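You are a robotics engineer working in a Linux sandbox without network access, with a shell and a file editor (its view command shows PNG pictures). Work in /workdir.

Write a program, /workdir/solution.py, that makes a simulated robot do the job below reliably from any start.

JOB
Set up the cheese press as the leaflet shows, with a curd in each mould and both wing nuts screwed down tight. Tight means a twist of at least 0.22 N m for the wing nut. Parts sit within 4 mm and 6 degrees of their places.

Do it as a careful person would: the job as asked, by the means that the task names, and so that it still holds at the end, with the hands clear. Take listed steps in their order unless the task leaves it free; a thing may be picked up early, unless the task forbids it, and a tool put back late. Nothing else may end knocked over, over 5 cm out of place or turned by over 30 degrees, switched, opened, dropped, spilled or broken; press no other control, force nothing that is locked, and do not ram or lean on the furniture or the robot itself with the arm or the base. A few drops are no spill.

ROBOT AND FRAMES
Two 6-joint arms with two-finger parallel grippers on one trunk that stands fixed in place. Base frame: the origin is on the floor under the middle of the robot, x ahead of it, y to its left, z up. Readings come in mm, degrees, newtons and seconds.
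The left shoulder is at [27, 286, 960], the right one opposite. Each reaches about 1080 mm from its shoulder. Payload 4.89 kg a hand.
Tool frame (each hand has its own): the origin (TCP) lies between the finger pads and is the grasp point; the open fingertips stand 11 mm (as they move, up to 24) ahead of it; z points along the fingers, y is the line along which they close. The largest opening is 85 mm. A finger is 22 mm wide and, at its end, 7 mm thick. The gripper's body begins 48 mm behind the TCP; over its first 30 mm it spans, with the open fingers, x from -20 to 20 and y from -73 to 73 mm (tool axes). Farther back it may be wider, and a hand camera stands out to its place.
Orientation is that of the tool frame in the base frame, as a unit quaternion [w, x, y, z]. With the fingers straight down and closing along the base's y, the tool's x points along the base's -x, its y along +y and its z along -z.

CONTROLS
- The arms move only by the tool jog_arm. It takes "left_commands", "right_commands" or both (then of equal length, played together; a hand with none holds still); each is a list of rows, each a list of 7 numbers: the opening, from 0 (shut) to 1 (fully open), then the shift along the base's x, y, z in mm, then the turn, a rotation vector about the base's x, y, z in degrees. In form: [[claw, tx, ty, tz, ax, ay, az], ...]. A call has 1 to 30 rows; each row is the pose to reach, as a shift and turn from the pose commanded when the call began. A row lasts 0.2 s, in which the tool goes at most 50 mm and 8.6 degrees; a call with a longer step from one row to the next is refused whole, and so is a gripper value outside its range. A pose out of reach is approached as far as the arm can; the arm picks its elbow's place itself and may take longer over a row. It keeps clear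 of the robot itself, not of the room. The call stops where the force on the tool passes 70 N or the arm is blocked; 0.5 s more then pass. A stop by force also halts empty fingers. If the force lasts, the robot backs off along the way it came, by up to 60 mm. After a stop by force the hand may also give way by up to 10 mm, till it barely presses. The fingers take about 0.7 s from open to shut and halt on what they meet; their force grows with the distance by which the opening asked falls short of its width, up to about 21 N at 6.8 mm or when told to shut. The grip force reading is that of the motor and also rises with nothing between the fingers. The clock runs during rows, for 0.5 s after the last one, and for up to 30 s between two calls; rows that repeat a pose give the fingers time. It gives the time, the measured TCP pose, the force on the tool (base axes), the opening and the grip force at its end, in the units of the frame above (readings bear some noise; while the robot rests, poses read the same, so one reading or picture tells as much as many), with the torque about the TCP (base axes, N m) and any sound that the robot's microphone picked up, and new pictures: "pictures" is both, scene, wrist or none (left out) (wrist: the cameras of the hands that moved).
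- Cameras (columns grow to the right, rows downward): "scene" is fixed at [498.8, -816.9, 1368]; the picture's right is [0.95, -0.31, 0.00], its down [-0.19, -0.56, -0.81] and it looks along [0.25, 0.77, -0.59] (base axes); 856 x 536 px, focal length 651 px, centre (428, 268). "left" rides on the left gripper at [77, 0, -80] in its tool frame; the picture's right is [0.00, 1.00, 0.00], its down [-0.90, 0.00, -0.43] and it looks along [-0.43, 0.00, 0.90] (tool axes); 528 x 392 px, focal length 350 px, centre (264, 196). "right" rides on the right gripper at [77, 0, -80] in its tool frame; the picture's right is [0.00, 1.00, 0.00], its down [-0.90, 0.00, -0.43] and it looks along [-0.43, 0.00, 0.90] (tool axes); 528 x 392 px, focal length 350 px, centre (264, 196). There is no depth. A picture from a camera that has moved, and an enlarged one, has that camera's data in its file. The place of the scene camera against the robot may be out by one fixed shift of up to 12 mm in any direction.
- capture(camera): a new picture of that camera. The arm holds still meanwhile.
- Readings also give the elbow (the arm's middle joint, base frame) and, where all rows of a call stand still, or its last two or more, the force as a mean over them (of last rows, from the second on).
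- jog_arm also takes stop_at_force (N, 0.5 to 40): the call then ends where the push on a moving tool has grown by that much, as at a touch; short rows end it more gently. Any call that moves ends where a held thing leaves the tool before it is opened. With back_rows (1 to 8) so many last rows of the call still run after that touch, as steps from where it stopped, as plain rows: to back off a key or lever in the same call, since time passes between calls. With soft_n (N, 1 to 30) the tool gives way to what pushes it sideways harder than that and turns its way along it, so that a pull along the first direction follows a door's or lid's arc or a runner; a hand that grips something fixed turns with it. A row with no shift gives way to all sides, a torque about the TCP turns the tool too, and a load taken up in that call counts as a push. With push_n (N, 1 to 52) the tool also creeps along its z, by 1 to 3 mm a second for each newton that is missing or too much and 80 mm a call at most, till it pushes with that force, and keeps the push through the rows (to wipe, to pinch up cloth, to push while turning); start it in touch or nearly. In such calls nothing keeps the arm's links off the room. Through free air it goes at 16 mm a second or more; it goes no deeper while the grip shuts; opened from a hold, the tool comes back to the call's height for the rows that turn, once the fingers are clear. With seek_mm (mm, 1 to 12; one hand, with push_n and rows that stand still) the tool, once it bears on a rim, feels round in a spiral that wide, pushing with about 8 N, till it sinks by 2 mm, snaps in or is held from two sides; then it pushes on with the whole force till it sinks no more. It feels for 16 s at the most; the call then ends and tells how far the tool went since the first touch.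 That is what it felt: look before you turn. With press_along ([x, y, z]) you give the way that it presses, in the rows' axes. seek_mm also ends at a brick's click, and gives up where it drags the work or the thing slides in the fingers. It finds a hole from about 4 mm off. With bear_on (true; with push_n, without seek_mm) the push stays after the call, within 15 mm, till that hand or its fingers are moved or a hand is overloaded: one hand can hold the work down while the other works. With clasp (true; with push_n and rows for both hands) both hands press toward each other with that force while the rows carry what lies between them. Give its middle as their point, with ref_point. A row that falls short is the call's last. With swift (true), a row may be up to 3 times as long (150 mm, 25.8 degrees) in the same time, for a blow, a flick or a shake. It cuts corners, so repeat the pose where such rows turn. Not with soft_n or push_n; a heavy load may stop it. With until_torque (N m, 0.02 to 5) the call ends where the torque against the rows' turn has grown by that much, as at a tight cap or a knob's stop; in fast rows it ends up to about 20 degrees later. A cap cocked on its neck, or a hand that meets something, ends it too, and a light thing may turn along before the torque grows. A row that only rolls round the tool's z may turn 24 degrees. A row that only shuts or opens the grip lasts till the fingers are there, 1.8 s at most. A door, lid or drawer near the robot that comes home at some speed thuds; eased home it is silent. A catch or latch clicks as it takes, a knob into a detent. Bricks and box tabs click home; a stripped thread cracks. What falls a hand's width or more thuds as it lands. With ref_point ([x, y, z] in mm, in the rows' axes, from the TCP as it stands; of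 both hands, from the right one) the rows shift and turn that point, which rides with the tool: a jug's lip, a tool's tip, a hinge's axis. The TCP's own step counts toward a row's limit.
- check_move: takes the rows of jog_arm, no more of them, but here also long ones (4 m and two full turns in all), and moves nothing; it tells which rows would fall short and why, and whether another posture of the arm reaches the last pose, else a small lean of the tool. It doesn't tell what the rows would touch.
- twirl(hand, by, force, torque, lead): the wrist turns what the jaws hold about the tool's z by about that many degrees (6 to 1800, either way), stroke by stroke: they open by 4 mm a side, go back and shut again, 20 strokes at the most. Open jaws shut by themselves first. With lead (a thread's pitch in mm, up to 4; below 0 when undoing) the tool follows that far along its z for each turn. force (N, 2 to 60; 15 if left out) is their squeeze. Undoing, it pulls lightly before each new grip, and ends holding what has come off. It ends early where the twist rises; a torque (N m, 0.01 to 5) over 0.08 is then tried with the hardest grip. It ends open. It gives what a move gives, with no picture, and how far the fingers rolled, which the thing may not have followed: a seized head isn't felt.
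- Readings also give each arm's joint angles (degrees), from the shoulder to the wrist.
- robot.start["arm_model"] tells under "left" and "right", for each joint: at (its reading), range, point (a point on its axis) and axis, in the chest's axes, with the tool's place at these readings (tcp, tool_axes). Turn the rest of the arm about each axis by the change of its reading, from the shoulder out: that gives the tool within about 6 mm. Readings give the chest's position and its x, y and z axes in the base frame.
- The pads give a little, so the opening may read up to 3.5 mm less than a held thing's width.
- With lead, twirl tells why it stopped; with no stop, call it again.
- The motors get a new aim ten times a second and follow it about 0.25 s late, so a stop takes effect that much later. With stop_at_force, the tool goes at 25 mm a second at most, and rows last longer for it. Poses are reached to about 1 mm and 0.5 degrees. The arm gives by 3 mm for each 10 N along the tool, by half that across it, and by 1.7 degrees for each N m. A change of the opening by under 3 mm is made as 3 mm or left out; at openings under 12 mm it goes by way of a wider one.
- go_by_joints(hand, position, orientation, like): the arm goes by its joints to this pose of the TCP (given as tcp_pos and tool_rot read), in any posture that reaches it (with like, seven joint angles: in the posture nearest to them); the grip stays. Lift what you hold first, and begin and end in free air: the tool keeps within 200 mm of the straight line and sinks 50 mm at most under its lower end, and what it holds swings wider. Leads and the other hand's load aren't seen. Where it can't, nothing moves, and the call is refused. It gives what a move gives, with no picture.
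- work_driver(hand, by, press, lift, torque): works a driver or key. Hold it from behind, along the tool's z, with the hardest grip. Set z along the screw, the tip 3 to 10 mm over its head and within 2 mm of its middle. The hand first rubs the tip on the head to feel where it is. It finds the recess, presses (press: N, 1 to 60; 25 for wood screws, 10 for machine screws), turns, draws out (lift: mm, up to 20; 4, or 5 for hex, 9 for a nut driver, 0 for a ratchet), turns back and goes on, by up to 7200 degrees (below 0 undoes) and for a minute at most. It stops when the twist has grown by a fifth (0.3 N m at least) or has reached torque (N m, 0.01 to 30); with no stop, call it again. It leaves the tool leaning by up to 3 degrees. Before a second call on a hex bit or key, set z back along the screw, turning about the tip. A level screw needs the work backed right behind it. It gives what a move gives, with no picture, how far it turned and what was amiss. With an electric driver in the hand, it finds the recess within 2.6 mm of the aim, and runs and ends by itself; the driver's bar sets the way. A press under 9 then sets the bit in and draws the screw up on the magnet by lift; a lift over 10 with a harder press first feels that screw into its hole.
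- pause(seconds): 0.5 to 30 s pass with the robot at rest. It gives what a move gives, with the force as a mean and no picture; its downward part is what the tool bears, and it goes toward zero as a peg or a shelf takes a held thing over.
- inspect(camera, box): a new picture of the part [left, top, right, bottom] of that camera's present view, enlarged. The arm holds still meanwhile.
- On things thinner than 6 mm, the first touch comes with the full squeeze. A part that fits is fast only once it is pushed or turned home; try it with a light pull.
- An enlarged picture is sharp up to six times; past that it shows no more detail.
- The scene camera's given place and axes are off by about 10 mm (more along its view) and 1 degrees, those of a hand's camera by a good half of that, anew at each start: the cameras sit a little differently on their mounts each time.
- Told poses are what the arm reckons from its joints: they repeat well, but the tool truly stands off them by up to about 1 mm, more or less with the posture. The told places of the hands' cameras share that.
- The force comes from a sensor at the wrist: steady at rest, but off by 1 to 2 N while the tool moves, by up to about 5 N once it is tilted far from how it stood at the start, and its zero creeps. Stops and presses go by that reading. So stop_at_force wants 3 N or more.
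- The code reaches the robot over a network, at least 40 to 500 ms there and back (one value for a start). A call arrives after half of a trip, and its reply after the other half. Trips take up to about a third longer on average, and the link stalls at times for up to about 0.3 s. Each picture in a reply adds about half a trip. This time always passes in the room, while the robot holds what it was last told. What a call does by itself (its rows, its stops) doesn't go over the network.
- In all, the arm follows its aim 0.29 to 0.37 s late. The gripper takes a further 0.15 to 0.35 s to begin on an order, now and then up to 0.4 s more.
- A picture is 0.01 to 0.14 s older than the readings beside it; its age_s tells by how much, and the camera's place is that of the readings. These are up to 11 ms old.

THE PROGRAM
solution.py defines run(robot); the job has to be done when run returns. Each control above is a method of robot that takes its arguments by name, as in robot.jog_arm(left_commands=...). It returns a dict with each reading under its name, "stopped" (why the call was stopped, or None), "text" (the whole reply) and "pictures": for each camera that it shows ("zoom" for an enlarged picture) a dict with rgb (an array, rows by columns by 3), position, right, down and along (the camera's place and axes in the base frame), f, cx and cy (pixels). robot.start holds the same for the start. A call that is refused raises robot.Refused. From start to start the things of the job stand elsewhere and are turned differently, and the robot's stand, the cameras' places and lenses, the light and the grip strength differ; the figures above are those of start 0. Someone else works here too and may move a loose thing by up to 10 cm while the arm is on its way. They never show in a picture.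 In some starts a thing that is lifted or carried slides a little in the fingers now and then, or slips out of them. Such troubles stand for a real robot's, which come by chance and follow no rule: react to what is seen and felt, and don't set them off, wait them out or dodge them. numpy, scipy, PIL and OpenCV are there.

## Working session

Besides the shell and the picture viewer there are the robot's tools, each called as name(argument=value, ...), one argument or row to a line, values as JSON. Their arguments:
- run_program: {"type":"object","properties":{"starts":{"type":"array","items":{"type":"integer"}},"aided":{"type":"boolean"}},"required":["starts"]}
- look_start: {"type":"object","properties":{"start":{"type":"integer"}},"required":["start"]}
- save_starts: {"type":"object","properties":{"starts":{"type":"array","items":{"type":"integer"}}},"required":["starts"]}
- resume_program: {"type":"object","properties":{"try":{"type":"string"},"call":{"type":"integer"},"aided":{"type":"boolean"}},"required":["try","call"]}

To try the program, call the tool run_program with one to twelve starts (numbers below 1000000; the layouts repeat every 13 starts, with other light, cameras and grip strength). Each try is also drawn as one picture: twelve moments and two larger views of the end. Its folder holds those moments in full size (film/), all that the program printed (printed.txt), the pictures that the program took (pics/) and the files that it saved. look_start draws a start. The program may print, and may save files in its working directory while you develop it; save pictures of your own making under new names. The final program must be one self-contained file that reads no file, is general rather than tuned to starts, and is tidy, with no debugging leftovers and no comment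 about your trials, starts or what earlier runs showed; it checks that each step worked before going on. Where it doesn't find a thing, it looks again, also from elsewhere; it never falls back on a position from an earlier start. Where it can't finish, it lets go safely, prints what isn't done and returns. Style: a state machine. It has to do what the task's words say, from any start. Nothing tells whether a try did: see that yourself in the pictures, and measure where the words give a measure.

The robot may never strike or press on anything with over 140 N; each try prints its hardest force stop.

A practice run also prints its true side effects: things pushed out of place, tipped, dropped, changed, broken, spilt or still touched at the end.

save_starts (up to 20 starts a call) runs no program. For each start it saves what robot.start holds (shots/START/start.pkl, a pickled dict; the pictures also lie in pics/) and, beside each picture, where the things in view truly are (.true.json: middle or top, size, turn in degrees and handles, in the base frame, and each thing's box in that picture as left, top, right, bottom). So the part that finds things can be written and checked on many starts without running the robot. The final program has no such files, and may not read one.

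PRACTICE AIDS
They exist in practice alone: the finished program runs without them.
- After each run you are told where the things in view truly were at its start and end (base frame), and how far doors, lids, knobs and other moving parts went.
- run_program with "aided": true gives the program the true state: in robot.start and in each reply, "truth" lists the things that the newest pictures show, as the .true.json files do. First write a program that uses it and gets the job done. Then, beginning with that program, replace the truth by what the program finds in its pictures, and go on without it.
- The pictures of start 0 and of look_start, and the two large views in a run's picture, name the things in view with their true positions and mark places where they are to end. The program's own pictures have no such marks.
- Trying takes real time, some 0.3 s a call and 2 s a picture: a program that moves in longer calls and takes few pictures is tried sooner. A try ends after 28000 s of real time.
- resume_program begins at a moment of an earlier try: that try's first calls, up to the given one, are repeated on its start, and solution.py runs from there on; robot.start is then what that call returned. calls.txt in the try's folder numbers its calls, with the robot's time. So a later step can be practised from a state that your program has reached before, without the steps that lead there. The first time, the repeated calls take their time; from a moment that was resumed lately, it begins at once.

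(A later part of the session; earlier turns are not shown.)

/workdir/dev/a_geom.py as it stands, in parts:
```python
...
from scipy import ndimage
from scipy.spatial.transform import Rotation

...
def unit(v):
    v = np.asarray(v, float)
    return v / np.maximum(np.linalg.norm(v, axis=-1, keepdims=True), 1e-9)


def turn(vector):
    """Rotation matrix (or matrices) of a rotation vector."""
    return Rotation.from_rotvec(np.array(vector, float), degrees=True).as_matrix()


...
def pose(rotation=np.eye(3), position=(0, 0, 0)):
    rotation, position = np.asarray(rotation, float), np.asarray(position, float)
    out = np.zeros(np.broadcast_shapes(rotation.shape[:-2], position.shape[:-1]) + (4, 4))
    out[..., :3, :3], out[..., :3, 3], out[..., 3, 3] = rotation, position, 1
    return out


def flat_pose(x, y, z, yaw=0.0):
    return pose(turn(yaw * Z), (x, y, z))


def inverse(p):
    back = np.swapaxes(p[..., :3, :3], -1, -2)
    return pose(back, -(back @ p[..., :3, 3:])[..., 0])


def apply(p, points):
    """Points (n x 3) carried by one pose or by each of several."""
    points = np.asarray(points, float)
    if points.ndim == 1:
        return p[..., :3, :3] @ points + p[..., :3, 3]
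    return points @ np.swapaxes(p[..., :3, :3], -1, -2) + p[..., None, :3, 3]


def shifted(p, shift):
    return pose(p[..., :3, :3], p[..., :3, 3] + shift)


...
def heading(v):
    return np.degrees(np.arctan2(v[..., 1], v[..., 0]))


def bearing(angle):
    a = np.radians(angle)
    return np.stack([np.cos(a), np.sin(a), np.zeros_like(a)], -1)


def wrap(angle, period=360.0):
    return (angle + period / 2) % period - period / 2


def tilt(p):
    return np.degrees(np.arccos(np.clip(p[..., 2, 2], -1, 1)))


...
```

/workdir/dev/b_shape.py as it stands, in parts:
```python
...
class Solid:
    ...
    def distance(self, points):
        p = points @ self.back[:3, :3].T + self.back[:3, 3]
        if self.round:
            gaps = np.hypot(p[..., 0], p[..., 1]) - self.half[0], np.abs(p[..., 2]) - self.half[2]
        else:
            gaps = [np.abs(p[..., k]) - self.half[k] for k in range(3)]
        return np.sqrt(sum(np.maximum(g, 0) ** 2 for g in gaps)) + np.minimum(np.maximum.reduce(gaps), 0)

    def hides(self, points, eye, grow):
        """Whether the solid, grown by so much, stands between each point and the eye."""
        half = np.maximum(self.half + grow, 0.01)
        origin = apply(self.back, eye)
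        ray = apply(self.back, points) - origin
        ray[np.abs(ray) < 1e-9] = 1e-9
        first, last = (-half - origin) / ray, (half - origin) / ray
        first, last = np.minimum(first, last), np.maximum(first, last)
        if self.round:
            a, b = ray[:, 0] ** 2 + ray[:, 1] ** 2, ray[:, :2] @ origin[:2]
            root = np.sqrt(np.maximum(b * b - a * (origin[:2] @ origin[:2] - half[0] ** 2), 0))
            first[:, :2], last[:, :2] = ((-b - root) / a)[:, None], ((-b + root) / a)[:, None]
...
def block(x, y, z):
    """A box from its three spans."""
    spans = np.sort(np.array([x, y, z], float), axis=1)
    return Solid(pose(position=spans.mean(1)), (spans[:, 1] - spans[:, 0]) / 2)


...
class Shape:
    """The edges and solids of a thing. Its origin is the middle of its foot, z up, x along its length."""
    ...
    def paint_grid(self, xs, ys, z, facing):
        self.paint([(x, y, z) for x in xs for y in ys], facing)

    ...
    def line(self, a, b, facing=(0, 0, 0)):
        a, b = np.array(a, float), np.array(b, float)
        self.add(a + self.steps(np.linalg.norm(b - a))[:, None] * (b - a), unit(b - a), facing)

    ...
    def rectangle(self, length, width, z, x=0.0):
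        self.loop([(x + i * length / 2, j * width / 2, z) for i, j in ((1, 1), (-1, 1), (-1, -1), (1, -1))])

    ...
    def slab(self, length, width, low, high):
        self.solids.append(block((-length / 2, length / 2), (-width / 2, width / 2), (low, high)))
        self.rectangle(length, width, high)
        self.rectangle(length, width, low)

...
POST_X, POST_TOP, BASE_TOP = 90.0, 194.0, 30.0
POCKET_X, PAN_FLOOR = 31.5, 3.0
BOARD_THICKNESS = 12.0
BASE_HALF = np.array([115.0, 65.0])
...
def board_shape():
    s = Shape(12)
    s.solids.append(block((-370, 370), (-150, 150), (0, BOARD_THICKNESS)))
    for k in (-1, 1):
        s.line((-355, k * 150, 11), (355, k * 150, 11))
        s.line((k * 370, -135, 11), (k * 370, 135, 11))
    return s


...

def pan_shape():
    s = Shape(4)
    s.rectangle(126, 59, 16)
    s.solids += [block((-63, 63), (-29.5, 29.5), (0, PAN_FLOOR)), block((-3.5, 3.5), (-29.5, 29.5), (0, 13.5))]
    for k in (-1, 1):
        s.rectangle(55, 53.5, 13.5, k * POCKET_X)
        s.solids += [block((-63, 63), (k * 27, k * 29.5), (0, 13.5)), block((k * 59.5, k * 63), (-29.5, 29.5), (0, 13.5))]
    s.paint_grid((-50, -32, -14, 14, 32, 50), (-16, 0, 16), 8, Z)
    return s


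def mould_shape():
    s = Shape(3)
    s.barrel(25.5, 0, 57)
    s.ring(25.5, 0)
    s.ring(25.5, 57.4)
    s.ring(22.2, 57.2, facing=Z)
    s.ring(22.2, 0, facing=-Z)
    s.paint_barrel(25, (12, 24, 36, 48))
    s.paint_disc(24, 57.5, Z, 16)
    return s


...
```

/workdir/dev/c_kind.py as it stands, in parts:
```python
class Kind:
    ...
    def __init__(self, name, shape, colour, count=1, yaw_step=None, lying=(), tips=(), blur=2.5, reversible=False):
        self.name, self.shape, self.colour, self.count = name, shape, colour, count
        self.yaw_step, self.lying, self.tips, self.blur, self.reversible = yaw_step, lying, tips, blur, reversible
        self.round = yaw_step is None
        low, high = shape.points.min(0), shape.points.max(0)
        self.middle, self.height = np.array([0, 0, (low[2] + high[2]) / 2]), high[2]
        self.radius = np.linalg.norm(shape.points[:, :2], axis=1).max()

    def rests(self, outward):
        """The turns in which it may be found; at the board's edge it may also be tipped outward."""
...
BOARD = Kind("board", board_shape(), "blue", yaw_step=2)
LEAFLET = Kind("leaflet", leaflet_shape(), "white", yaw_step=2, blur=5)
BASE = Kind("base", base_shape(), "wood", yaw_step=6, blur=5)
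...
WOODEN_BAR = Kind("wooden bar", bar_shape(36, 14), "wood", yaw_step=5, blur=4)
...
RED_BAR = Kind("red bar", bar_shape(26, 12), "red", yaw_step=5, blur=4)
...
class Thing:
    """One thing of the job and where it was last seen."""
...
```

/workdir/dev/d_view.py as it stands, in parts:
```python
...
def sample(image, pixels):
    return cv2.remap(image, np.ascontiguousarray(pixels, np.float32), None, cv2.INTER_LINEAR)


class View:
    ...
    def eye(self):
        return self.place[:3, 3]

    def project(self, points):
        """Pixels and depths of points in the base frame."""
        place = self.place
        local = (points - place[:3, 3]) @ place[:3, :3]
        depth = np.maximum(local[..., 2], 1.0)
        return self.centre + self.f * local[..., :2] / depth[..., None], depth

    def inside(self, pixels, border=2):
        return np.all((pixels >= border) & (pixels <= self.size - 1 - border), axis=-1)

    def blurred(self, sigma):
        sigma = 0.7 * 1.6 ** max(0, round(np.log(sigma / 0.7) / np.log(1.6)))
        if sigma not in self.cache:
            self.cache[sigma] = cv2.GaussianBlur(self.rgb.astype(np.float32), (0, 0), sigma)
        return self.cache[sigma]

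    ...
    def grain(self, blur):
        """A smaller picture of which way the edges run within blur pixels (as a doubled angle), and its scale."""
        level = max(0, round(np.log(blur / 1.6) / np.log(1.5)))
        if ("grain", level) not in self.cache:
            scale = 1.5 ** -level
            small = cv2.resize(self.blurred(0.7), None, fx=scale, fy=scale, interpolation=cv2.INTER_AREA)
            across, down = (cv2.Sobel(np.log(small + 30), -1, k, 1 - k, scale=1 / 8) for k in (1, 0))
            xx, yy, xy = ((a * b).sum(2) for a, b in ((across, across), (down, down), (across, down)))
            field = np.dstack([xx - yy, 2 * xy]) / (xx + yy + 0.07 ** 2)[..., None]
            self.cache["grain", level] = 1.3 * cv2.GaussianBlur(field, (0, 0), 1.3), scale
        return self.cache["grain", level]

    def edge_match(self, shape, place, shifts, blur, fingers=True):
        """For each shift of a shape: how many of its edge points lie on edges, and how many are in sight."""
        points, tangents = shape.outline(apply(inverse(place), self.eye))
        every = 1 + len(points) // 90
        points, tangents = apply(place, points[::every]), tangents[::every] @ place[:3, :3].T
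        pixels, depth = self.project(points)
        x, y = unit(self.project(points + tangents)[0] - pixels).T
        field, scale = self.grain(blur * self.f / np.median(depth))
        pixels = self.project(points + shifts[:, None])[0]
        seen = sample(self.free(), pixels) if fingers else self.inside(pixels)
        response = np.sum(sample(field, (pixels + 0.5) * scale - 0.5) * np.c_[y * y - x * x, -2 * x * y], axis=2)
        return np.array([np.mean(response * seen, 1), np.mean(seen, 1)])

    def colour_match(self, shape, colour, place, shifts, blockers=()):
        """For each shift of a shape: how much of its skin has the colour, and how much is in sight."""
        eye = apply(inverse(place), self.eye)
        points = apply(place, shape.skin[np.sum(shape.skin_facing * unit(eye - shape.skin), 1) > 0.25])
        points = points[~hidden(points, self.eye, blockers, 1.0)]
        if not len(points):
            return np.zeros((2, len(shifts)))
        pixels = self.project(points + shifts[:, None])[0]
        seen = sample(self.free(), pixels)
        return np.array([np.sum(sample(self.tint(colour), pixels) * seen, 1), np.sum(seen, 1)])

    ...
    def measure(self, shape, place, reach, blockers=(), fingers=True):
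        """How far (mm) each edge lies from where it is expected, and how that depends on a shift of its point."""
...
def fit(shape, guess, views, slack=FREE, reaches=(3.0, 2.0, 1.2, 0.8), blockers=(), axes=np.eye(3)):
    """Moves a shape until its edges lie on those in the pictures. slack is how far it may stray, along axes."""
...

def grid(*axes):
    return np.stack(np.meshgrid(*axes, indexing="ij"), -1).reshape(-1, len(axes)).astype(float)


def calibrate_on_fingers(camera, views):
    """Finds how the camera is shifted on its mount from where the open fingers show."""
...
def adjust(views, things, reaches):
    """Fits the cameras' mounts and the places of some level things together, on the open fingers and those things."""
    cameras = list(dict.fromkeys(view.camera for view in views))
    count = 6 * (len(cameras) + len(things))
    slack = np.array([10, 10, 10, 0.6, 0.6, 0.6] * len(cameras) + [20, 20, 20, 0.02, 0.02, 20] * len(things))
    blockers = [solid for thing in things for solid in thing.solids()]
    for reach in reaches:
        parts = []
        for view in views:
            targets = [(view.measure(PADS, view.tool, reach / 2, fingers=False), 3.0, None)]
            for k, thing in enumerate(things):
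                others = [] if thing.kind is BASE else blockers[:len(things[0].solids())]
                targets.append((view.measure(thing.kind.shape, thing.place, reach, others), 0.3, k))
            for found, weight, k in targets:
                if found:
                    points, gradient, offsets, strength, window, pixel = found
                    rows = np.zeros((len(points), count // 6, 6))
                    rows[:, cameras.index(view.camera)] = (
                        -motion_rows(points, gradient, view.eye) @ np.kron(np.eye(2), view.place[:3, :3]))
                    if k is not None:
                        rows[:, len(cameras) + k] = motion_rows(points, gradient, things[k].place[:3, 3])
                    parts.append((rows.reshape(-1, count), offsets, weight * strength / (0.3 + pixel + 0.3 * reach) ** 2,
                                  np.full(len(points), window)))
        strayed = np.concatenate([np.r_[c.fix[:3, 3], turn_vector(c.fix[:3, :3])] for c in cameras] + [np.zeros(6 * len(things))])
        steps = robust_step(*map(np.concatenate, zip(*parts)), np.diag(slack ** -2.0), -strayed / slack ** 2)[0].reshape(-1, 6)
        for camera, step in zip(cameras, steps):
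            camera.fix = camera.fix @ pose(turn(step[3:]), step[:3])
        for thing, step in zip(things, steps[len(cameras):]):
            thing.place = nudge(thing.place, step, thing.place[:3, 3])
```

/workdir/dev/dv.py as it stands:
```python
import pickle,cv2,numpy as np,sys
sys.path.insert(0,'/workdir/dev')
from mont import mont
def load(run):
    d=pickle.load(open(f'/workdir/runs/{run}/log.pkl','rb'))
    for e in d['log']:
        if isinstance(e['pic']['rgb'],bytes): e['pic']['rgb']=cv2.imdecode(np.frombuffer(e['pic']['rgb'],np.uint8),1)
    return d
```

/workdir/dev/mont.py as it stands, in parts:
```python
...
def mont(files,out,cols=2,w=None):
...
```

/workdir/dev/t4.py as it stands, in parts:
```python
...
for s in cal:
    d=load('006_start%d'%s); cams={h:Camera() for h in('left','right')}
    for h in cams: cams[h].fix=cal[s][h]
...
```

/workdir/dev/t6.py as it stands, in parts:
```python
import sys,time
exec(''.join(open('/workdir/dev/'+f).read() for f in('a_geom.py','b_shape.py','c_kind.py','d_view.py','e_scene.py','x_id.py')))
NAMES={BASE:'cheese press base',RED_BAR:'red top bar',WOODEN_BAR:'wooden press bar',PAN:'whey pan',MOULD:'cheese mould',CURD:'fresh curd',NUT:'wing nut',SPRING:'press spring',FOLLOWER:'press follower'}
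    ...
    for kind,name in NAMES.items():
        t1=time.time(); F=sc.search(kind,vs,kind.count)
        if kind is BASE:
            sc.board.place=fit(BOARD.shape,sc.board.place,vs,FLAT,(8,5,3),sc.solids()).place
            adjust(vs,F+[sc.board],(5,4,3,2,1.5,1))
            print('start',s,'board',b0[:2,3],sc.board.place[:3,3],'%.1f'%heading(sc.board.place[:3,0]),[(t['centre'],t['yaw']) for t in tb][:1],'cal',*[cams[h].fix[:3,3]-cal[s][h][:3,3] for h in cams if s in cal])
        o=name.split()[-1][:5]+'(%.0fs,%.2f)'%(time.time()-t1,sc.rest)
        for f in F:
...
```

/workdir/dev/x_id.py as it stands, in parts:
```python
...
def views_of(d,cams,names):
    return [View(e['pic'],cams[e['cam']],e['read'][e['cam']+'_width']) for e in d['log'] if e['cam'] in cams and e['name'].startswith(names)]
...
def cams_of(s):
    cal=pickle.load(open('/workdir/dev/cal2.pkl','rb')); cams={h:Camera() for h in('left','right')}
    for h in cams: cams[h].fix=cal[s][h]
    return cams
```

View /tmp/m.png

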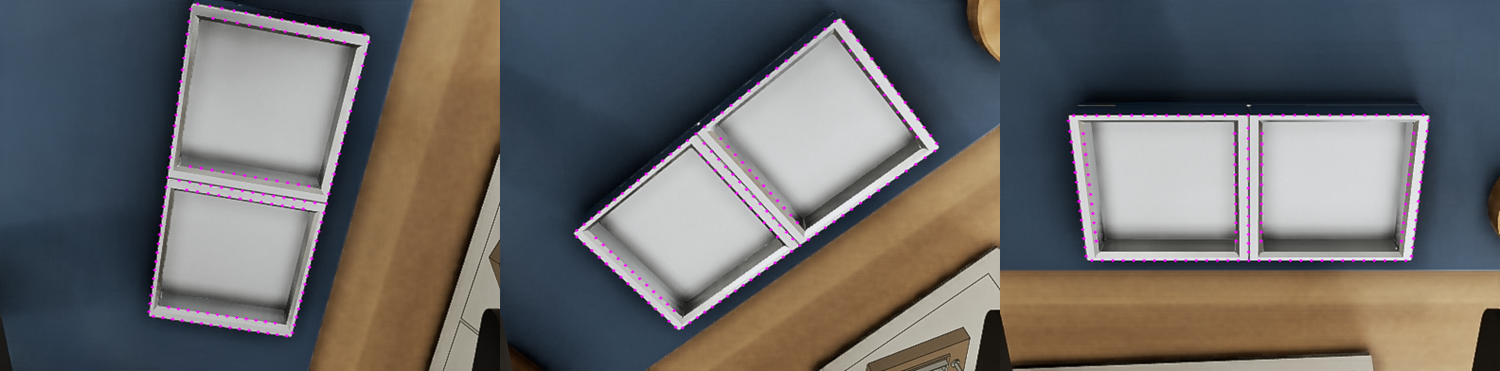

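```bash
cd /workdir/dev; python - <<'E'
import re
s=open('b_shape.py').read()
a=s.index('def pan_shape'); b=s.index('def mould_shape')
s=s[:a]+'''def pan_shape():
    s = Shape(4)
    s.rectangle(125.2, 58.9, 16.2)
    s.solids += [block((-62.5, 62.5), (-29.5, 29.5), (0, PAN_FLOOR)), block((-4.5, 4.5), (-29.5, 29.5), (0, 14))]
    for k in (-1, 1):
        for x in (4.8, 58.6):
            s.line((k * x, -24, 14.2), (k * x, 24, 14.2))
        s.solids += [block((-62.5, 62.5), (k * 27, k * 29.5), (0, 14)), block((k * 59, k * 62.5), (-29.5, 29.5), (0, 14))]
    s.paint_grid((-50, -32, -14, 14, 32, 50), (-16, 0, 16), 8, Z)
    return s


'''+s[b:]
s=s.replace('''        s.line((-355, k * 150, 11), (355, k * 150, 11))
        s.line((k * 370, -135, 11), (k * 370, 135, 11))''','''        s.line((-355, k * 149.6, 11.4), (355, k * 149.6, 11.4))
        s.line((k * 369.6, -135, 11.4), (k * 369.6, 135, 11.4))''')
s=s.replace('''        return np.sqrt(sum(np.maximum(g, 0) ** 2 for g in gaps)) + np.minimum(np.maximum.reduce(gaps), 0)
''','''        return np.sqrt(sum(np.maximum(g, 0) ** 2 for g in gaps)) + np.minimum(np.maximum.reduce(gaps), 0)

    def surface(self, spacing):
        """Points spread over the surface."""
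        ticks = [np.linspace(-h, h, 1 + int(np.ceil(2 * h / spacing))) for h in self.half]
        if self.round:
            rim = self.half[0] * bearing(np.linspace(0, 360, 4 * len(ticks[0]), endpoint=False))
            points = np.vstack([rim + z * Z for z in ticks[2]] + [0.5 * rim[::2] + z * Z for z in ticks[2][[0, -1]]])
        else:
            points = grid(*ticks)
            points = points[np.any(np.abs(points) > self.half - 1e-6, axis=1)]
        return apply(self.place, points)
''')
open('b_shape.py','w').write(s)
s=open('d_view.py').read()
g='''def grid(*axes):
    return np.stack(np.meshgrid(*axes, indexing="ij"), -1).reshape(-1, len(axes)).astype(float)


'''
s=s.replace(g,'')
t=open('a_geom.py').read().replace('def turn(vector):',g+'def turn(vector):'); open('a_geom.py','w').write(t)
s=s.replace('''        local = (points - place[:3, 3]) @ place[:3, :3]
        depth = np.maximum(local[..., 2], 1.0)
        return self.centre + self.f * local[..., :2] / depth[..., None], depth
''','''        local = (points - place[:3, 3]) @ place[:3, :3]
        depth = np.maximum(local[..., 2], 1.0)
        return self.centre + self.f * local[..., :2] / depth[..., None], depth

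    def sweep(self, points, shifts):
        """Pixels of every point under every shift."""
        place = self.place
        points, shifts = np.float32((points - place[:3, 3]) @ place[:3, :3]), np.float32(shifts @ place[:3, :3])
        x, y, depth = (points[:, k] + shifts[:, k, None] for k in range(3))
        scale = np.float32(self.f) / np.maximum(depth, 1)
        return cv2.merge([x * scale + np.float32(self.centre[0]), y * scale + np.float32(self.centre[1])])
''')
a=s.index('        every = 1 + len(points) // 90'); b=s.index('    def colour_match')
s=s[:a]+'''        every = 1 + len(points) // 60
        points, tangents = apply(place, points[::every]), tangents[::every] @ place[:3, :3].T
        pixels, depth = self.project(points)
        x, y = unit(self.project(points + tangents)[0] - pixels).T
        field, scale = self.grain(blur * self.f / depth.mean())
        pixels = self.sweep(points, shifts)
        seen = sample(self.free(), pixels) if fingers else self.inside(pixels)
        field = sample(field, (pixels + 0.5) * scale - 0.5)
        return np.array([(field[..., 0] * seen) @ (y * y - x * x) - (field[..., 1] * seen) @ (2 * x * y), seen.sum(1)]) / len(x)

'''+s[b:]
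s=s.replace('pixels = self.project(points + shifts[:, None])[0]\n        seen = sample(self.free(), pixels)\n','pixels = self.sweep(points, shifts)\n        seen = sample(self.free(), pixels)\n')
s=s.replace("            scale = 1.5 ** -level\n","            scale = 1.5 ** -int(level)\n")
s=s.replace('''    slack = np.array([10, 10, 10, 0.6, 0.6, 0.6] * len(cameras) + [20, 20, 20, 0.02, 0.02, 20] * len(things))
    blockers = [solid for thing in things for solid in thing.solids()]
''','''    slack = np.array([10, 10, 10, 0.6, 0.6, 0.6] * len(cameras) + [20, 20, 20, 0.02, 0.02, 20] * len(things))
''').replace('''                others = [] if thing.kind is BASE else blockers[:len(things[0].solids())]
                targets.append((view.measure(thing.kind.shape, thing.place, reach, others), 0.3, k))''','''                targets.append((view.measure(thing.kind.shape, thing.place, reach), 0.3, k))''')
open('d_view.py','w').write(s)
s=open('c_kind.py').read()
s=s.replace('''        low, high = shape.points.min(0), shape.points.max(0)
        self.middle, self.height = np.array([0, 0, (low[2] + high[2]) / 2]), high[2]
''','''        self.surface = np.vstack([solid.surface(max(5.0, solid.half.max() / 12)) for solid in shape.solids])
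        self.hull = self.surface[ConvexHull(self.surface).vertices]
        self.height = shape.points[:, 2].max()
        self.middle = np.array([0, 0, self.height / 2])
''')
open('c_kind.py','w').write(s)
s=open('a_geom.py').read().replace('from scipy.spatial.transform','from scipy.spatial import ConvexHull\nfrom scipy.spatial.transform'); open('a_geom.py','w').write(s)
E
cat > e_scene.py <<'E'


# ---------------------------------------------------------------- finding things

BOARD_HALF = np.array([370.0, 150.0])
RAIL_HEIGHT = 9.0
LEAST_SCORE = 0.42
NO_SHIFT = np.zeros((1, 3))


def colour_vote(views, colour, points):
    """The share of the pictures that show the colour at each point, and how many show the point at all."""
    votes, seen = np.zeros((2, len(points)))
    for view in views:
        pixels = np.resize(view.project(points)[0], (len(points) // 500 + 1, 500, 2))
        free = sample(view.free(), pixels).ravel()[:len(points)]
        votes += free * sample(view.tint(colour), pixels).ravel()[:len(points)]
        seen += free
    return votes / np.maximum(seen, 1), seen


def rough_board(views, height):
    """The pose of the largest blue patch on a level at that height, its x along its length, or None."""
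    xs, ys = np.arange(350.0, 1300, 4), np.arange(-750.0, 750, 4)
    blue = colour_vote(views, "blue", grid(xs, ys, [height]))[0].reshape(len(xs), len(ys)) > 0.5
    labels, count = ndimage.label(ndimage.binary_closing(ndimage.binary_opening(blue), iterations=12))
    if not count:
        return None
    rows, columns = np.nonzero(labels == 1 + np.argmax(np.bincount(labels.ravel())[1:]))
    middle, size, angle = cv2.minAreaRect(np.float32(np.c_[xs[rows], ys[columns]]))
    if max(size) < BOARD_HALF[0]:
        return None
    return flat_pose(*middle, height - BOARD_THICKNESS, wrap(angle + 90 * (size[1] > size[0]) + 90, 180) - 90)


def within(place, half, points):
    """Whether points lie over the rectangle of these half sizes round a level pose."""
    x, y = points[..., 0] - place[0, 3], points[..., 1] - place[1, 3]
    return (np.abs(x * place[0, 0] + y * place[1, 0]) < half[0]) & (np.abs(x * place[0, 1] + y * place[1, 1]) < half[1])


class Scene:
    """The board, the leaflet and the loose things, as far as they are known. The board's y points away."""

    def __init__(self, board):
        self.board, self.things = Thing(BOARD, board), []

    @property
    def table(self):
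        return self.board.place[2, 3]

    def all(self, kind):
        return [thing for thing in self.things if thing.kind is kind]

    def solids(self, leave_out=()):
        return [solid for thing in self.things if thing not in leave_out for solid in thing.solids()]

    def ground(self, points):
        """The height of the table, the board or the base under each point."""
        heights = self.table + BOARD_THICKNESS * within(self.board.place, BOARD_HALF - 1, points)
        for base in self.all(BASE):
            heights = np.where(within(base.place, BASE_HALF, points), base.place[2, 3] + BASE_TOP, heights)
        return heights

    def gap(self, kind, place, shifts=NO_SHIFT):
        """How far a thing hovers over the ground, for each shift."""
        points = apply(place, kind.surface)
        points = points[points[:, 2] < points[:, 2].min() + BOARD_THICKNESS + 1]
        points = np.vstack([points[::1 + len(points) // 40], points[np.argmin(points[:, 2])]]) + shifts[:, None]
        return np.min(points[..., 2] - self.ground(points), axis=1)

    def tiles(self, kind, views, size, margin):
        """The middles of those squares, up to margin beyond the board, where the pictures show the thing's colour."""
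        xs, ys = (np.arange(-half, half, size) for half in BOARD_HALF + margin)
        inner = (np.arange(8) + 0.5) * size / 8
        points = apply(self.board.place, (grid(xs, ys, [0])[:, None] + grid(inner, inner, [0])).reshape(-1, 3))
        points[:, 2] = self.ground(points) + min(kind.middle[2], BASE_TOP)
        votes, seen = colour_vote(views, kind.colour, points)
        tinted = (votes > 0.45) & (seen > 1.5)
        for thing in self.things:
            tinted &= ~thing.covers(points)
        return points.reshape(-1, 64, 3).mean(1)[tinted.reshape(-1, 64).any(1)]

    def guesses(self, kind, views, middle, size):
        """Scores and poses of the likeliest ways in which the thing may rest in one square."""
        pixels = [view.project(middle)[0] for view in views]
        order = np.argsort([np.linalg.norm((p - v.centre) / v.size) for p, v in zip(pixels, views)])
        views = [views[k] for k in order if sample(views[k].free(), [[pixels[k]]]) > 0.5][:4]
        inner = ((np.arange(12) + 0.5) / 12 - 0.5) * size
        level = grid(inner, inner, [0]) @ self.board.place[:3, :3].T
        on_board = apply(inverse(self.board.place), middle)[:2]
        at_edge = np.abs(np.abs(on_board) - BOARD_HALF) < kind.radius + size / 2
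        out = []
        for rotation in kind.rests((np.sign(on_board)[:, None] * self.board.place[:3, :2].T)[at_edge]) if views else ():
            place = pose(rotation, middle - rotation @ kind.middle)
            shifts = level - np.outer(self.gap(kind, place, level) - RAIL_HEIGHT * (kind in (WOODEN_BAR, RED_BAR)), Z)
            place, shifts = shifted(place, shifts.mean(0)), shifts - shifts.mean(0)
            tint, seen = sum(view.colour_match(kind.shape, kind.colour, place, shifts) for view in views)
            tint /= seen + 2
            likely = tint > 0.4
            if likely.any():
                edges, seen = sum(view.edge_match(kind.shape, place, shifts[likely], kind.blur) for view in views)
                scores = tint[likely] * edges / np.maximum(seen + 0.3, 1.5)
                out.append((scores.max(), shifted(place, shifts[likely][np.argmax(scores)])))
        return sorted(out, key=lambda guess: -guess[0])[:4]

    def refine(self, kind, guess, views, reaches, slack, leave_out=(), axes=np.eye(3)):
        """The thing fitted from a guess, scored by how much of its outline and its colour the pictures show."""
        middle = apply(guess, kind.middle)
        views = [view for view in views if view.inside(view.project(middle)[0], -view.size[0] / 5)]
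        blockers = self.solids(leave_out)
        result = fit(kind.shape, guess, views, slack, reaches, blockers, axes)
        tint, seen = sum((view.colour_match(kind.shape, kind.colour, result.place, NO_SHIFT, blockers)[:, 0]
                          for view in views), np.zeros(2))
        sight = min(1.0, result.count / (0.3 * len(kind.shape.points)))
        return Thing(kind, result.place, result.support * sight * np.sqrt(tint / (seen + 1)))

    def is_free(self, thing):
        """Whether the thing is clear of all others that are known."""
        inside = apply(thing.place, thing.kind.middle + 0.7 * (thing.kind.hull - thing.kind.middle))
        return all(np.mean(other.encloses(inside)) < 0.15 for other in self.things if other is not thing)

    def search(self, kind, views, wanted, margin=130, near=None):
        """Adds up to so many things of a kind that the pictures show and that are not yet known."""
        size = 20 * kind.blur
        tiles = self.tiles(kind, views, size, margin)
        if near is not None:
            tiles = tiles[np.linalg.norm(tiles[:, :2] - near[:2], axis=1) < 110 + size]
        guesses = sorted((g for tile in tiles for g in self.guesses(kind, views, tile, size)), key=lambda g: -g[0])
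        tried, fits = [], []
        for score, place in guesses:
            guess = Thing(kind, place)
            if sum(np.linalg.norm(guess.middle - other) < 15 for other in tried) < 4 and self.is_free(guess):
                tried.append(guess.middle)
                level = tilt(place) < 1
                fits.append(self.refine(kind, place, views, kind.blur * np.array([1.6, 1.2, 0.8, 0.6, 0.4]),
                                        (10, 10, 6, 0.1, 0.1, 15) if level else (10, 10, 4, 6, 6, 15)))
                fits[-1].score *= 1.0 if level else 0.95
                if len(fits) >= 4 + 4 * wanted:
                    break
        found = []
        for thing in sorted(fits, key=lambda t: -t.score):
            if len(found) < wanted and thing.score > LEAST_SCORE and self.is_free(thing):
                found.append(thing)
                self.things.append(thing)
        self.rest = max([t.score for t in fits if t not in found and self.is_free(t)], default=0)
        return found

    def settle(self, views):
        """Finds the base, and with it the cameras' mounts, the table's height, the board and the leaflet."""
        found = self.search(BASE, views, 1, 0)
        if not found:
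            return False
        adjust(views, found, (5, 4, 3, 2, 1.5, 1))
        place = shifted(self.board.place, (found[0].place[2, 3] - BOARD_THICKNESS - self.table) * Z)
        self.board.place = fit(BOARD.shape, place, views, (20, 20, 0.01, 0.01, 0.01, 5), (12, 8, 5, 3, 2), self.solids()).place
        behind = self.board.place @ pose(position=(0, BOARD_HALF[1] + 140, 0))
        shifts = grid(np.arange(-250, 251, 8), np.arange(-60, 150, 6), [0]) @ behind[:3, :3].T
        edges, seen = sum(view.edge_match(LEAFLET.shape, behind, shifts, LEAFLET.blur) for view in views)
        tint, skin = sum(view.colour_match(LEAFLET.shape, LEAFLET.colour, behind, shifts) for view in views)
        guess = shifted(behind, shifts[np.argmax(edges / (seen + 0.3) * tint / (skin + 2))])
        self.things.append(self.refine(LEAFLET, guess, views, (10, 8, 6, 4, 2), (20, 20, 0.01, 0.01, 0.01, 5)))
        return True
E
cat >> c_kind.py <<'E'

    def covers(self, points):
        """Whether points lie over or under a thing that takes up that part of the table."""
        if self.kind is BASE:
            return np.zeros(len(points), bool)
        outline = ConvexHull(apply(self.place, self.kind.hull)[:, :2]).equations
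        return np.all(points[:, :2] @ outline[:, :2].T + outline[:, 2] < 2, axis=1)

    def encloses(self, points):
        """Whether points lie in the thing's body; that of the base is its slab."""
        if self.kind is BASE:
            return self.solids()[0].distance(points) < 0
        return np.all(apply(inverse(self.place), points) @ self.kind.faces[:, :3].T + self.kind.faces[:, 3] < 0, axis=1)
E
sed -i 's/        self.hull = self.surface\[ConvexHull(self.surface).vertices\]/        convex = ConvexHull(self.surface)\n        self.hull, self.faces = self.surface[convex.vertices], np.unique(convex.equations.round(4), axis=0)/' c_kind.py
python - <<'E'
s=open('/workdir/dev/t6.py').read()
a=s.index("        t1=time.time()"); b=s.index("        o=name")
s=s[:a]+'''        t1=time.time()
        if kind is BASE:
            sc.settle(vs); F=sc.all(BASE); lf=sc.all(LEAFLET)[0]
            print('start',s,'board',b0[:2,3],sc.board.place[:3,3],'%.1f'%heading(sc.board.place[:3,0]),[(t['centre'],t['yaw']) for t in tb][:1],'leaf',lf.place[:2,3],'%.2f'%lf.score,[t['centre'][:2] for t in d['truth'] if 'leaf' in t['name']][:1])
        else: F=sc.search(kind,vs,kind.count,0 if kind is WOODEN_BAR else 130)
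'''+s[b:]
open('/workdir/dev/t6.py','w').write(s)
E
export OMP_NUM_THREADS=1 OPENBLAS_NUM_THREADS=1; (python t6.py 0 1 2 3 4 5 > /tmp/a.txt 2>&1 &  python t6.py 6 7 8 9 10 11 12 > /tmp/b.txt 2>&1; wait; cat /tmp/a.txt /tmp/b.txt)
```

```text
start 0 board [ 816.74 -103.09] [796.33 -97.77 729.41] -88.2 [([798.0, -98.0, 740.0], -88.0)] leaf [1080.9    -7.29] 0.73 [[1080.0, -8.0]]
   base(4s,0.65) 0.79/0.6/0 | bar(1s,0.00) 0.86/1.1/0 | bar(2s,0.33) 0.88/0.9/0 | pan(5s,0.24) 0.80/0.9/0 | mould(2s,0.41) 0.86/1.0/0 0.82/0.9/0 | curd(3s,0.32) 0.75/0.8/0 0.74/0.6/0 | nut(1s,0.00) 0.75/1.1/-1 0.70/0.3/2 | sprin(2s,0.40) 0.73/1.5/0 0.54/2.1/0 | follo(2s,0.34) 0.75/1.3/0 0.75/0.6/0 22s
start 1 board [ 894.8  -133.61] [ 892.   -108.    729.53] -90.0 [([895.0, -110.0, 740.0], -90.0)] leaf [1212.33 -221.46] 0.32 [[1211.0, -213.0]]
   base(4s,0.37) 0.66/0.8/0 | bar(1s,0.00) 0.79/0.4/0 | bar(2s,0.37) 0.80/0.6/0 | pan(3s,0.00) 0.64/1.4/0 | mould(1s,0.00) 0.77/0.6/0 0.75/0.6/0 | curd(3s,0.31) 0.74/0.5/0 0.67/0.7/0 | nut(2s,0.19) 0.68/1.8/2 0.65/1.4/0 | sprin(2s,0.17) 0.69/1.4/0 0.67/0.9/0 | follo(2s,0.31) 0.73/0.7/0 0.63/0.3/-0 20s
start 2 board [776.  40.] [794.    46.   730.11] -90.0 [([797.0, 45.0, 740.0], -89.0)] leaf [1126.33   43.86] 0.37 [[1118.0, 33.0]]
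   base(5s,0.61) 0.63/0.3/0 | bar(1s,0.00) 0.66/2.0/0 | bar(3s,0.35) 0.76/1.7/0 | pan(4s,0.00) 0.71/1.2/-1 | mould(2s,0.44) 0.83/1.1/0 0.79/1.2/0 | curd(3s,0.23) 0.73/1.1/0 0.68/1.5/0 | nut(2s,0.26) 0.60/1.6/2 0.59/1.5/2 | sprin(2s,0.32) 0.62/2.8/0 0.60/0.2/0 | follo(2s,0.31) 0.81/1.5/0 0.71/2.3/-0 23s
start 3 board [726.  64.] [844.    40.   730.44] -90.0 [([845.0, 40.0, 740.0], -90.0)] leaf [1167.73    4.25] 0.69 [[1165.0, 4.0]]
   base(4s,0.44) 0.62/0.5/0 | bar(1s,0.00) 0.66/1.1/0 | bar(3s,0.31) 0.74/0.8/0 | pan(4s,0.49) 0.74/0.4/0 | mould(1s,0.32) 0.89/0.4/0 0.68/0.5/1 | curd(2s,0.24) 0.72/0.6/0 0.64/0.7/0 | nut(2s,0.25) 0.64/1.3/3 0.60/1.1/1 | sprin(1s,0.30) 0.66/1.7/0 0.62/1.1/0 | follo(2s,0.28) 0.77/0.7/-1 0.71/1.3/-2 20s
start 4 board [818. -36.] [844.   -10.   729.17] -90.0 [([845.0, -10.0, 740.0], -90.0)] leaf [1178.65   -4.89] 0.36 [[1171.0, -2.0]]
   base(4s,0.65) 0.80/1.0/0 | bar(1s,0.00) 0.83/1.6/0 | bar(3s,0.41) 0.86/1.3/0 | pan(5s,0.48) 0.80/1.5/0 | mould(2s,0.52) 0.87/1.0/0 0.87/0.8/0 | curd(3s,0.44) 0.81/0.9/0 0.70/0.7/0 | nut(1s,0.00) 0.73/0.9/1 0.72/1.0/-1 | sprin(1s,0.23) 0.74/1.0/0 0.56/3.2/-2 | follo(2s,0.38) 0.82/1.0/0 0.80/0.9/-0 22s
start 5 board [798.  -6.] [794.   -10.   729.77] -90.0 [([795.0, -10.0, 740.0], -90.0)] leaf [1138.28   23.63] 0.70 [[1138.0, 24.0]]
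   base(4s,0.79) 0.79/0.5/0 | bar(1s,0.00) 0.80/0.8/0 | bar(2s,0.33) 0.84/0.7/0 | pan(4s,0.00) 0.81/0.9/0 | mould(1s,0.31) 0.88/0.6/0 0.75/0.7/0 | curd(2s,0.36) 0.80/0.6/0 0.79/0.7/0 | nut(2s,0.00) 0.71/0.8/-0 0.65/1.2/1 | sprin(2s,0.36) 0.75/0.6/0 0.73/0.6/0 | follo(2s,0.32) 0.84/0.6/0 0.82/0.8/0 21s
start 6 board [850.31 -56.03] [844.   -60.   729.64] -90.0 [([845.0, -60.0, 740.0], -90.0)] leaf [1161.62   -4.32] 0.62 [[1159.0, -4.0]]
   base(4s,0.72) 0.72/0.4/0 | bar(1s,0.00) 0.80/0.9/0 | bar(2s,0.37) 0.82/0.8/0 | pan(5s,0.27) 0.70/0.7/-1 | mould(2s,0.39) 0.76/0.3/0 0.67/0.7/0 | curd(3s,0.26) 0.72/0.3/0 0.59/0.5/0 | nut(2s,0.00) 0.61/0.6/-3 0.59/0.7/-1 | sprin(1s,0.35) 0.75/0.8/0 0.68/0.5/0 | follo(2s,0.33) 0.78/0.4/0 0.77/0.4/0 22s
start 7 board [842. -20.] [848.32 -10.5  729.51] -90.3 [([850.0, -13.0, 740.0], -90.0)] leaf [1137.12   49.53] 0.71 [[1136.0, 49.0]]
   base(4s,0.50) 0.76/1.1/0 | bar(1s,0.00) 0.78/1.3/0 | bar(3s,0.43) 0.83/1.5/0 | pan(4s,0.00) 0.67/2.6/3 | mould(2s,0.40) 0.87/1.1/0 0.75/0.4/0 | curd(2s,0.33) 0.78/0.6/0 0.63/1.0/-0 | nut(2s,0.23) 0.67/0.9/-1 0.66/1.3/-0 | sprin(1s,0.42) 0.75/1.1/0 0.63/0.6/0 | follo(2s,0.33) 0.84/0.8/0 0.80/1.0/0 21s
start 8 board [805.44 -14.54] [792.  -16.  729.1] -90.0 [([794.0, -17.0, 740.0], -90.0)] leaf [1101.65   52.88] 0.69 [[1101.0, 53.0]]
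   base(5s,0.77) 0.77/1.1/0 | bar(1s,0.00) 0.87/0.9/0 | bar(3s,0.35) 0.86/0.6/0 | pan(4s,0.00) 0.77/1.3/0 | mould(2s,0.00) 0.84/1.1/0 0.81/0.8/0 | curd(2s,0.29) 0.74/1.1/0 0.68/0.5/0 | nut(2s,0.24) 0.72/0.7/-2 0.71/0.7/-1 | sprin(2s,0.28) 0.77/0.8/0 0.52/2.6/1 | follo(2s,0.33) 0.80/1.2/0 0.78/1.1/0 22s
start 9 board [799.54 127.69] [796.   -60.   729.35] -90.0 [([795.0, -60.0, 740.0], -90.0)] leaf [1122.42 -105.13] 0.60 [[1120.0, -104.0]]
   base(4s,0.45) 0.69/0.7/0 | bar(1s,0.00) 0.75/0.6/0 | bar(2s,0.30) 0.75/0.4/0 | pan(5s,0.38) 0.67/2.0/0 | mould(2s,0.39) 0.72/1.8/0 0.72/1.3/0 | curd(3s,0.21) 0.60/0.9/0 0.56/1.1/0 | nut(2s,0.21) 0.73/0.4/-1 0.69/0.6/-2 | sprin(2s,0.29) 0.61/0.3/0 0.56/1.5/1 | follo(2s,0.31) 0.69/1.7/0 0.69/1.2/0 22s
start 10 board [862.17  47.45] [844.    40.   729.68] -90.0 [([845.0, 40.0, 740.0], -90.0)] leaf [1197.79  210.98] 0.11 [[1179.0, 10.0]]
   base(4s,0.57) 0.73/0.4/0 | bar(1s,0.00) 0.82/0.7/0 | bar(2s,0.30) 0.86/0.6/0 | pan(4s,0.47) 0.76/0.8/0 | mould(1s,0.50) 0.85/0.2/0 0.83/0.1/0 | curd(2s,0.33) 0.76/0.4/0 0.73/0.2/0 | nut(2s,0.23) 0.74/0.3/-0 0.71/0.8/-0 | sprin(2s,0.24) 0.79/0.8/0 0.71/0.7/0 | follo(2s,0.32) 0.80/0.1/0 0.68/0.7/-1 21s
start 11 board [807.27 -85.44] [791.02 -69.45 729.94] -89.6 [([792.0, -68.0, 740.0], -90.0)] leaf [1141.38 -185.86] 0.35 [[1132.0, -65.0]]
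   base(4s,0.48) 0.68/0.3/0 | bar(1s,0.00) 0.81/0.9/0 | bar(2s,0.33) 0.81/0.4/0 | pan(4s,0.00) 0.58/4.9/4 | mould(2s,0.37) 0.81/1.2/0 0.76/0.7/0 | curd(2s,0.33) 0.68/0.8/0 0.65/1.1/0 | nut(2s,0.00) 0.68/1.1/-1 0.54/1.3/2 | sprin(2s,0.37) 0.73/1.1/0 0.66/0.7/0 | follo(2s,0.31) 0.75/0.8/0 0.71/0.9/0 21s
start 12 board [859.05 -89.1 ] [846.77 -78.64 729.85] -88.4 [([848.0, -78.0, 740.0], -88.0)] leaf [1183.84 -213.44] 0.09 [[1158.0, -86.0]]
   base(4s,0.78) 0.78/0.8/0 | bar(1s,0.00) 0.89/0.9/0 | bar(2s,0.29) 0.92/0.6/0 | pan(4s,0.00) 0.73/1.0/0 | mould(2s,0.49) 0.80/0.7/0 0.69/0.8/-3 | curd(2s,0.35) 0.73/0.4/0 0.61/1.0/1 | nut(1s,0.28) 0.74/1.1/-0 0.69/1.0/1 | sprin(2s,0.38) 0.76/0.5/0 0.64/3.1/0 | follo(2s,0.29) 0.76/0.7/0 0.72/0.5/0 20s
```

```bash
cd /workdir/dev; cat > t7.py <<'E'
exec(''.join(open('/workdir/dev/'+f).read() for f in('a_geom.py','b_shape.py','c_kind.py','d_view.py','e_scene.py','x_id.py')))
ims=[]
for s in (0,7,10,12):
    d=load('006_start%d'%s); cams=cams_of(s); t=[t for t in d['truth'] if 'board' in t['name']][0]; b=flat_pose(*t['centre'][:2],730,t['yaw'])
    vs=views_of(d,{'right':cams['right']},('survey',))[:3]
    P=apply(b,grid(np.arange(160,-40,-.5),np.arange(130,380,.5),[21])[:,[1,0,2]]).reshape(400,500,3)
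    w=[sample(v.free(),v.project(P)[0])[...,None]+1e-6 for v in vs]
    im=(sum(sample(v.rgb,v.project(P)[0])*k for v,k in zip(vs,w))/sum(w)).astype(np.uint8)
    for x in range(150,380,50): cv2.putText(im,'|%d'%x,((x-130)*2-2,395),0,.45,(255,255,255))
    for y in range(0,160,50): cv2.putText(im,'_%d'%y,(0,(160-y)*2),0,.45,(255,255,255))
    ims.append(im)
mont(ims,'/tmp/m.png',4,380)
E
python t7.py
```

```text
(no output)
```

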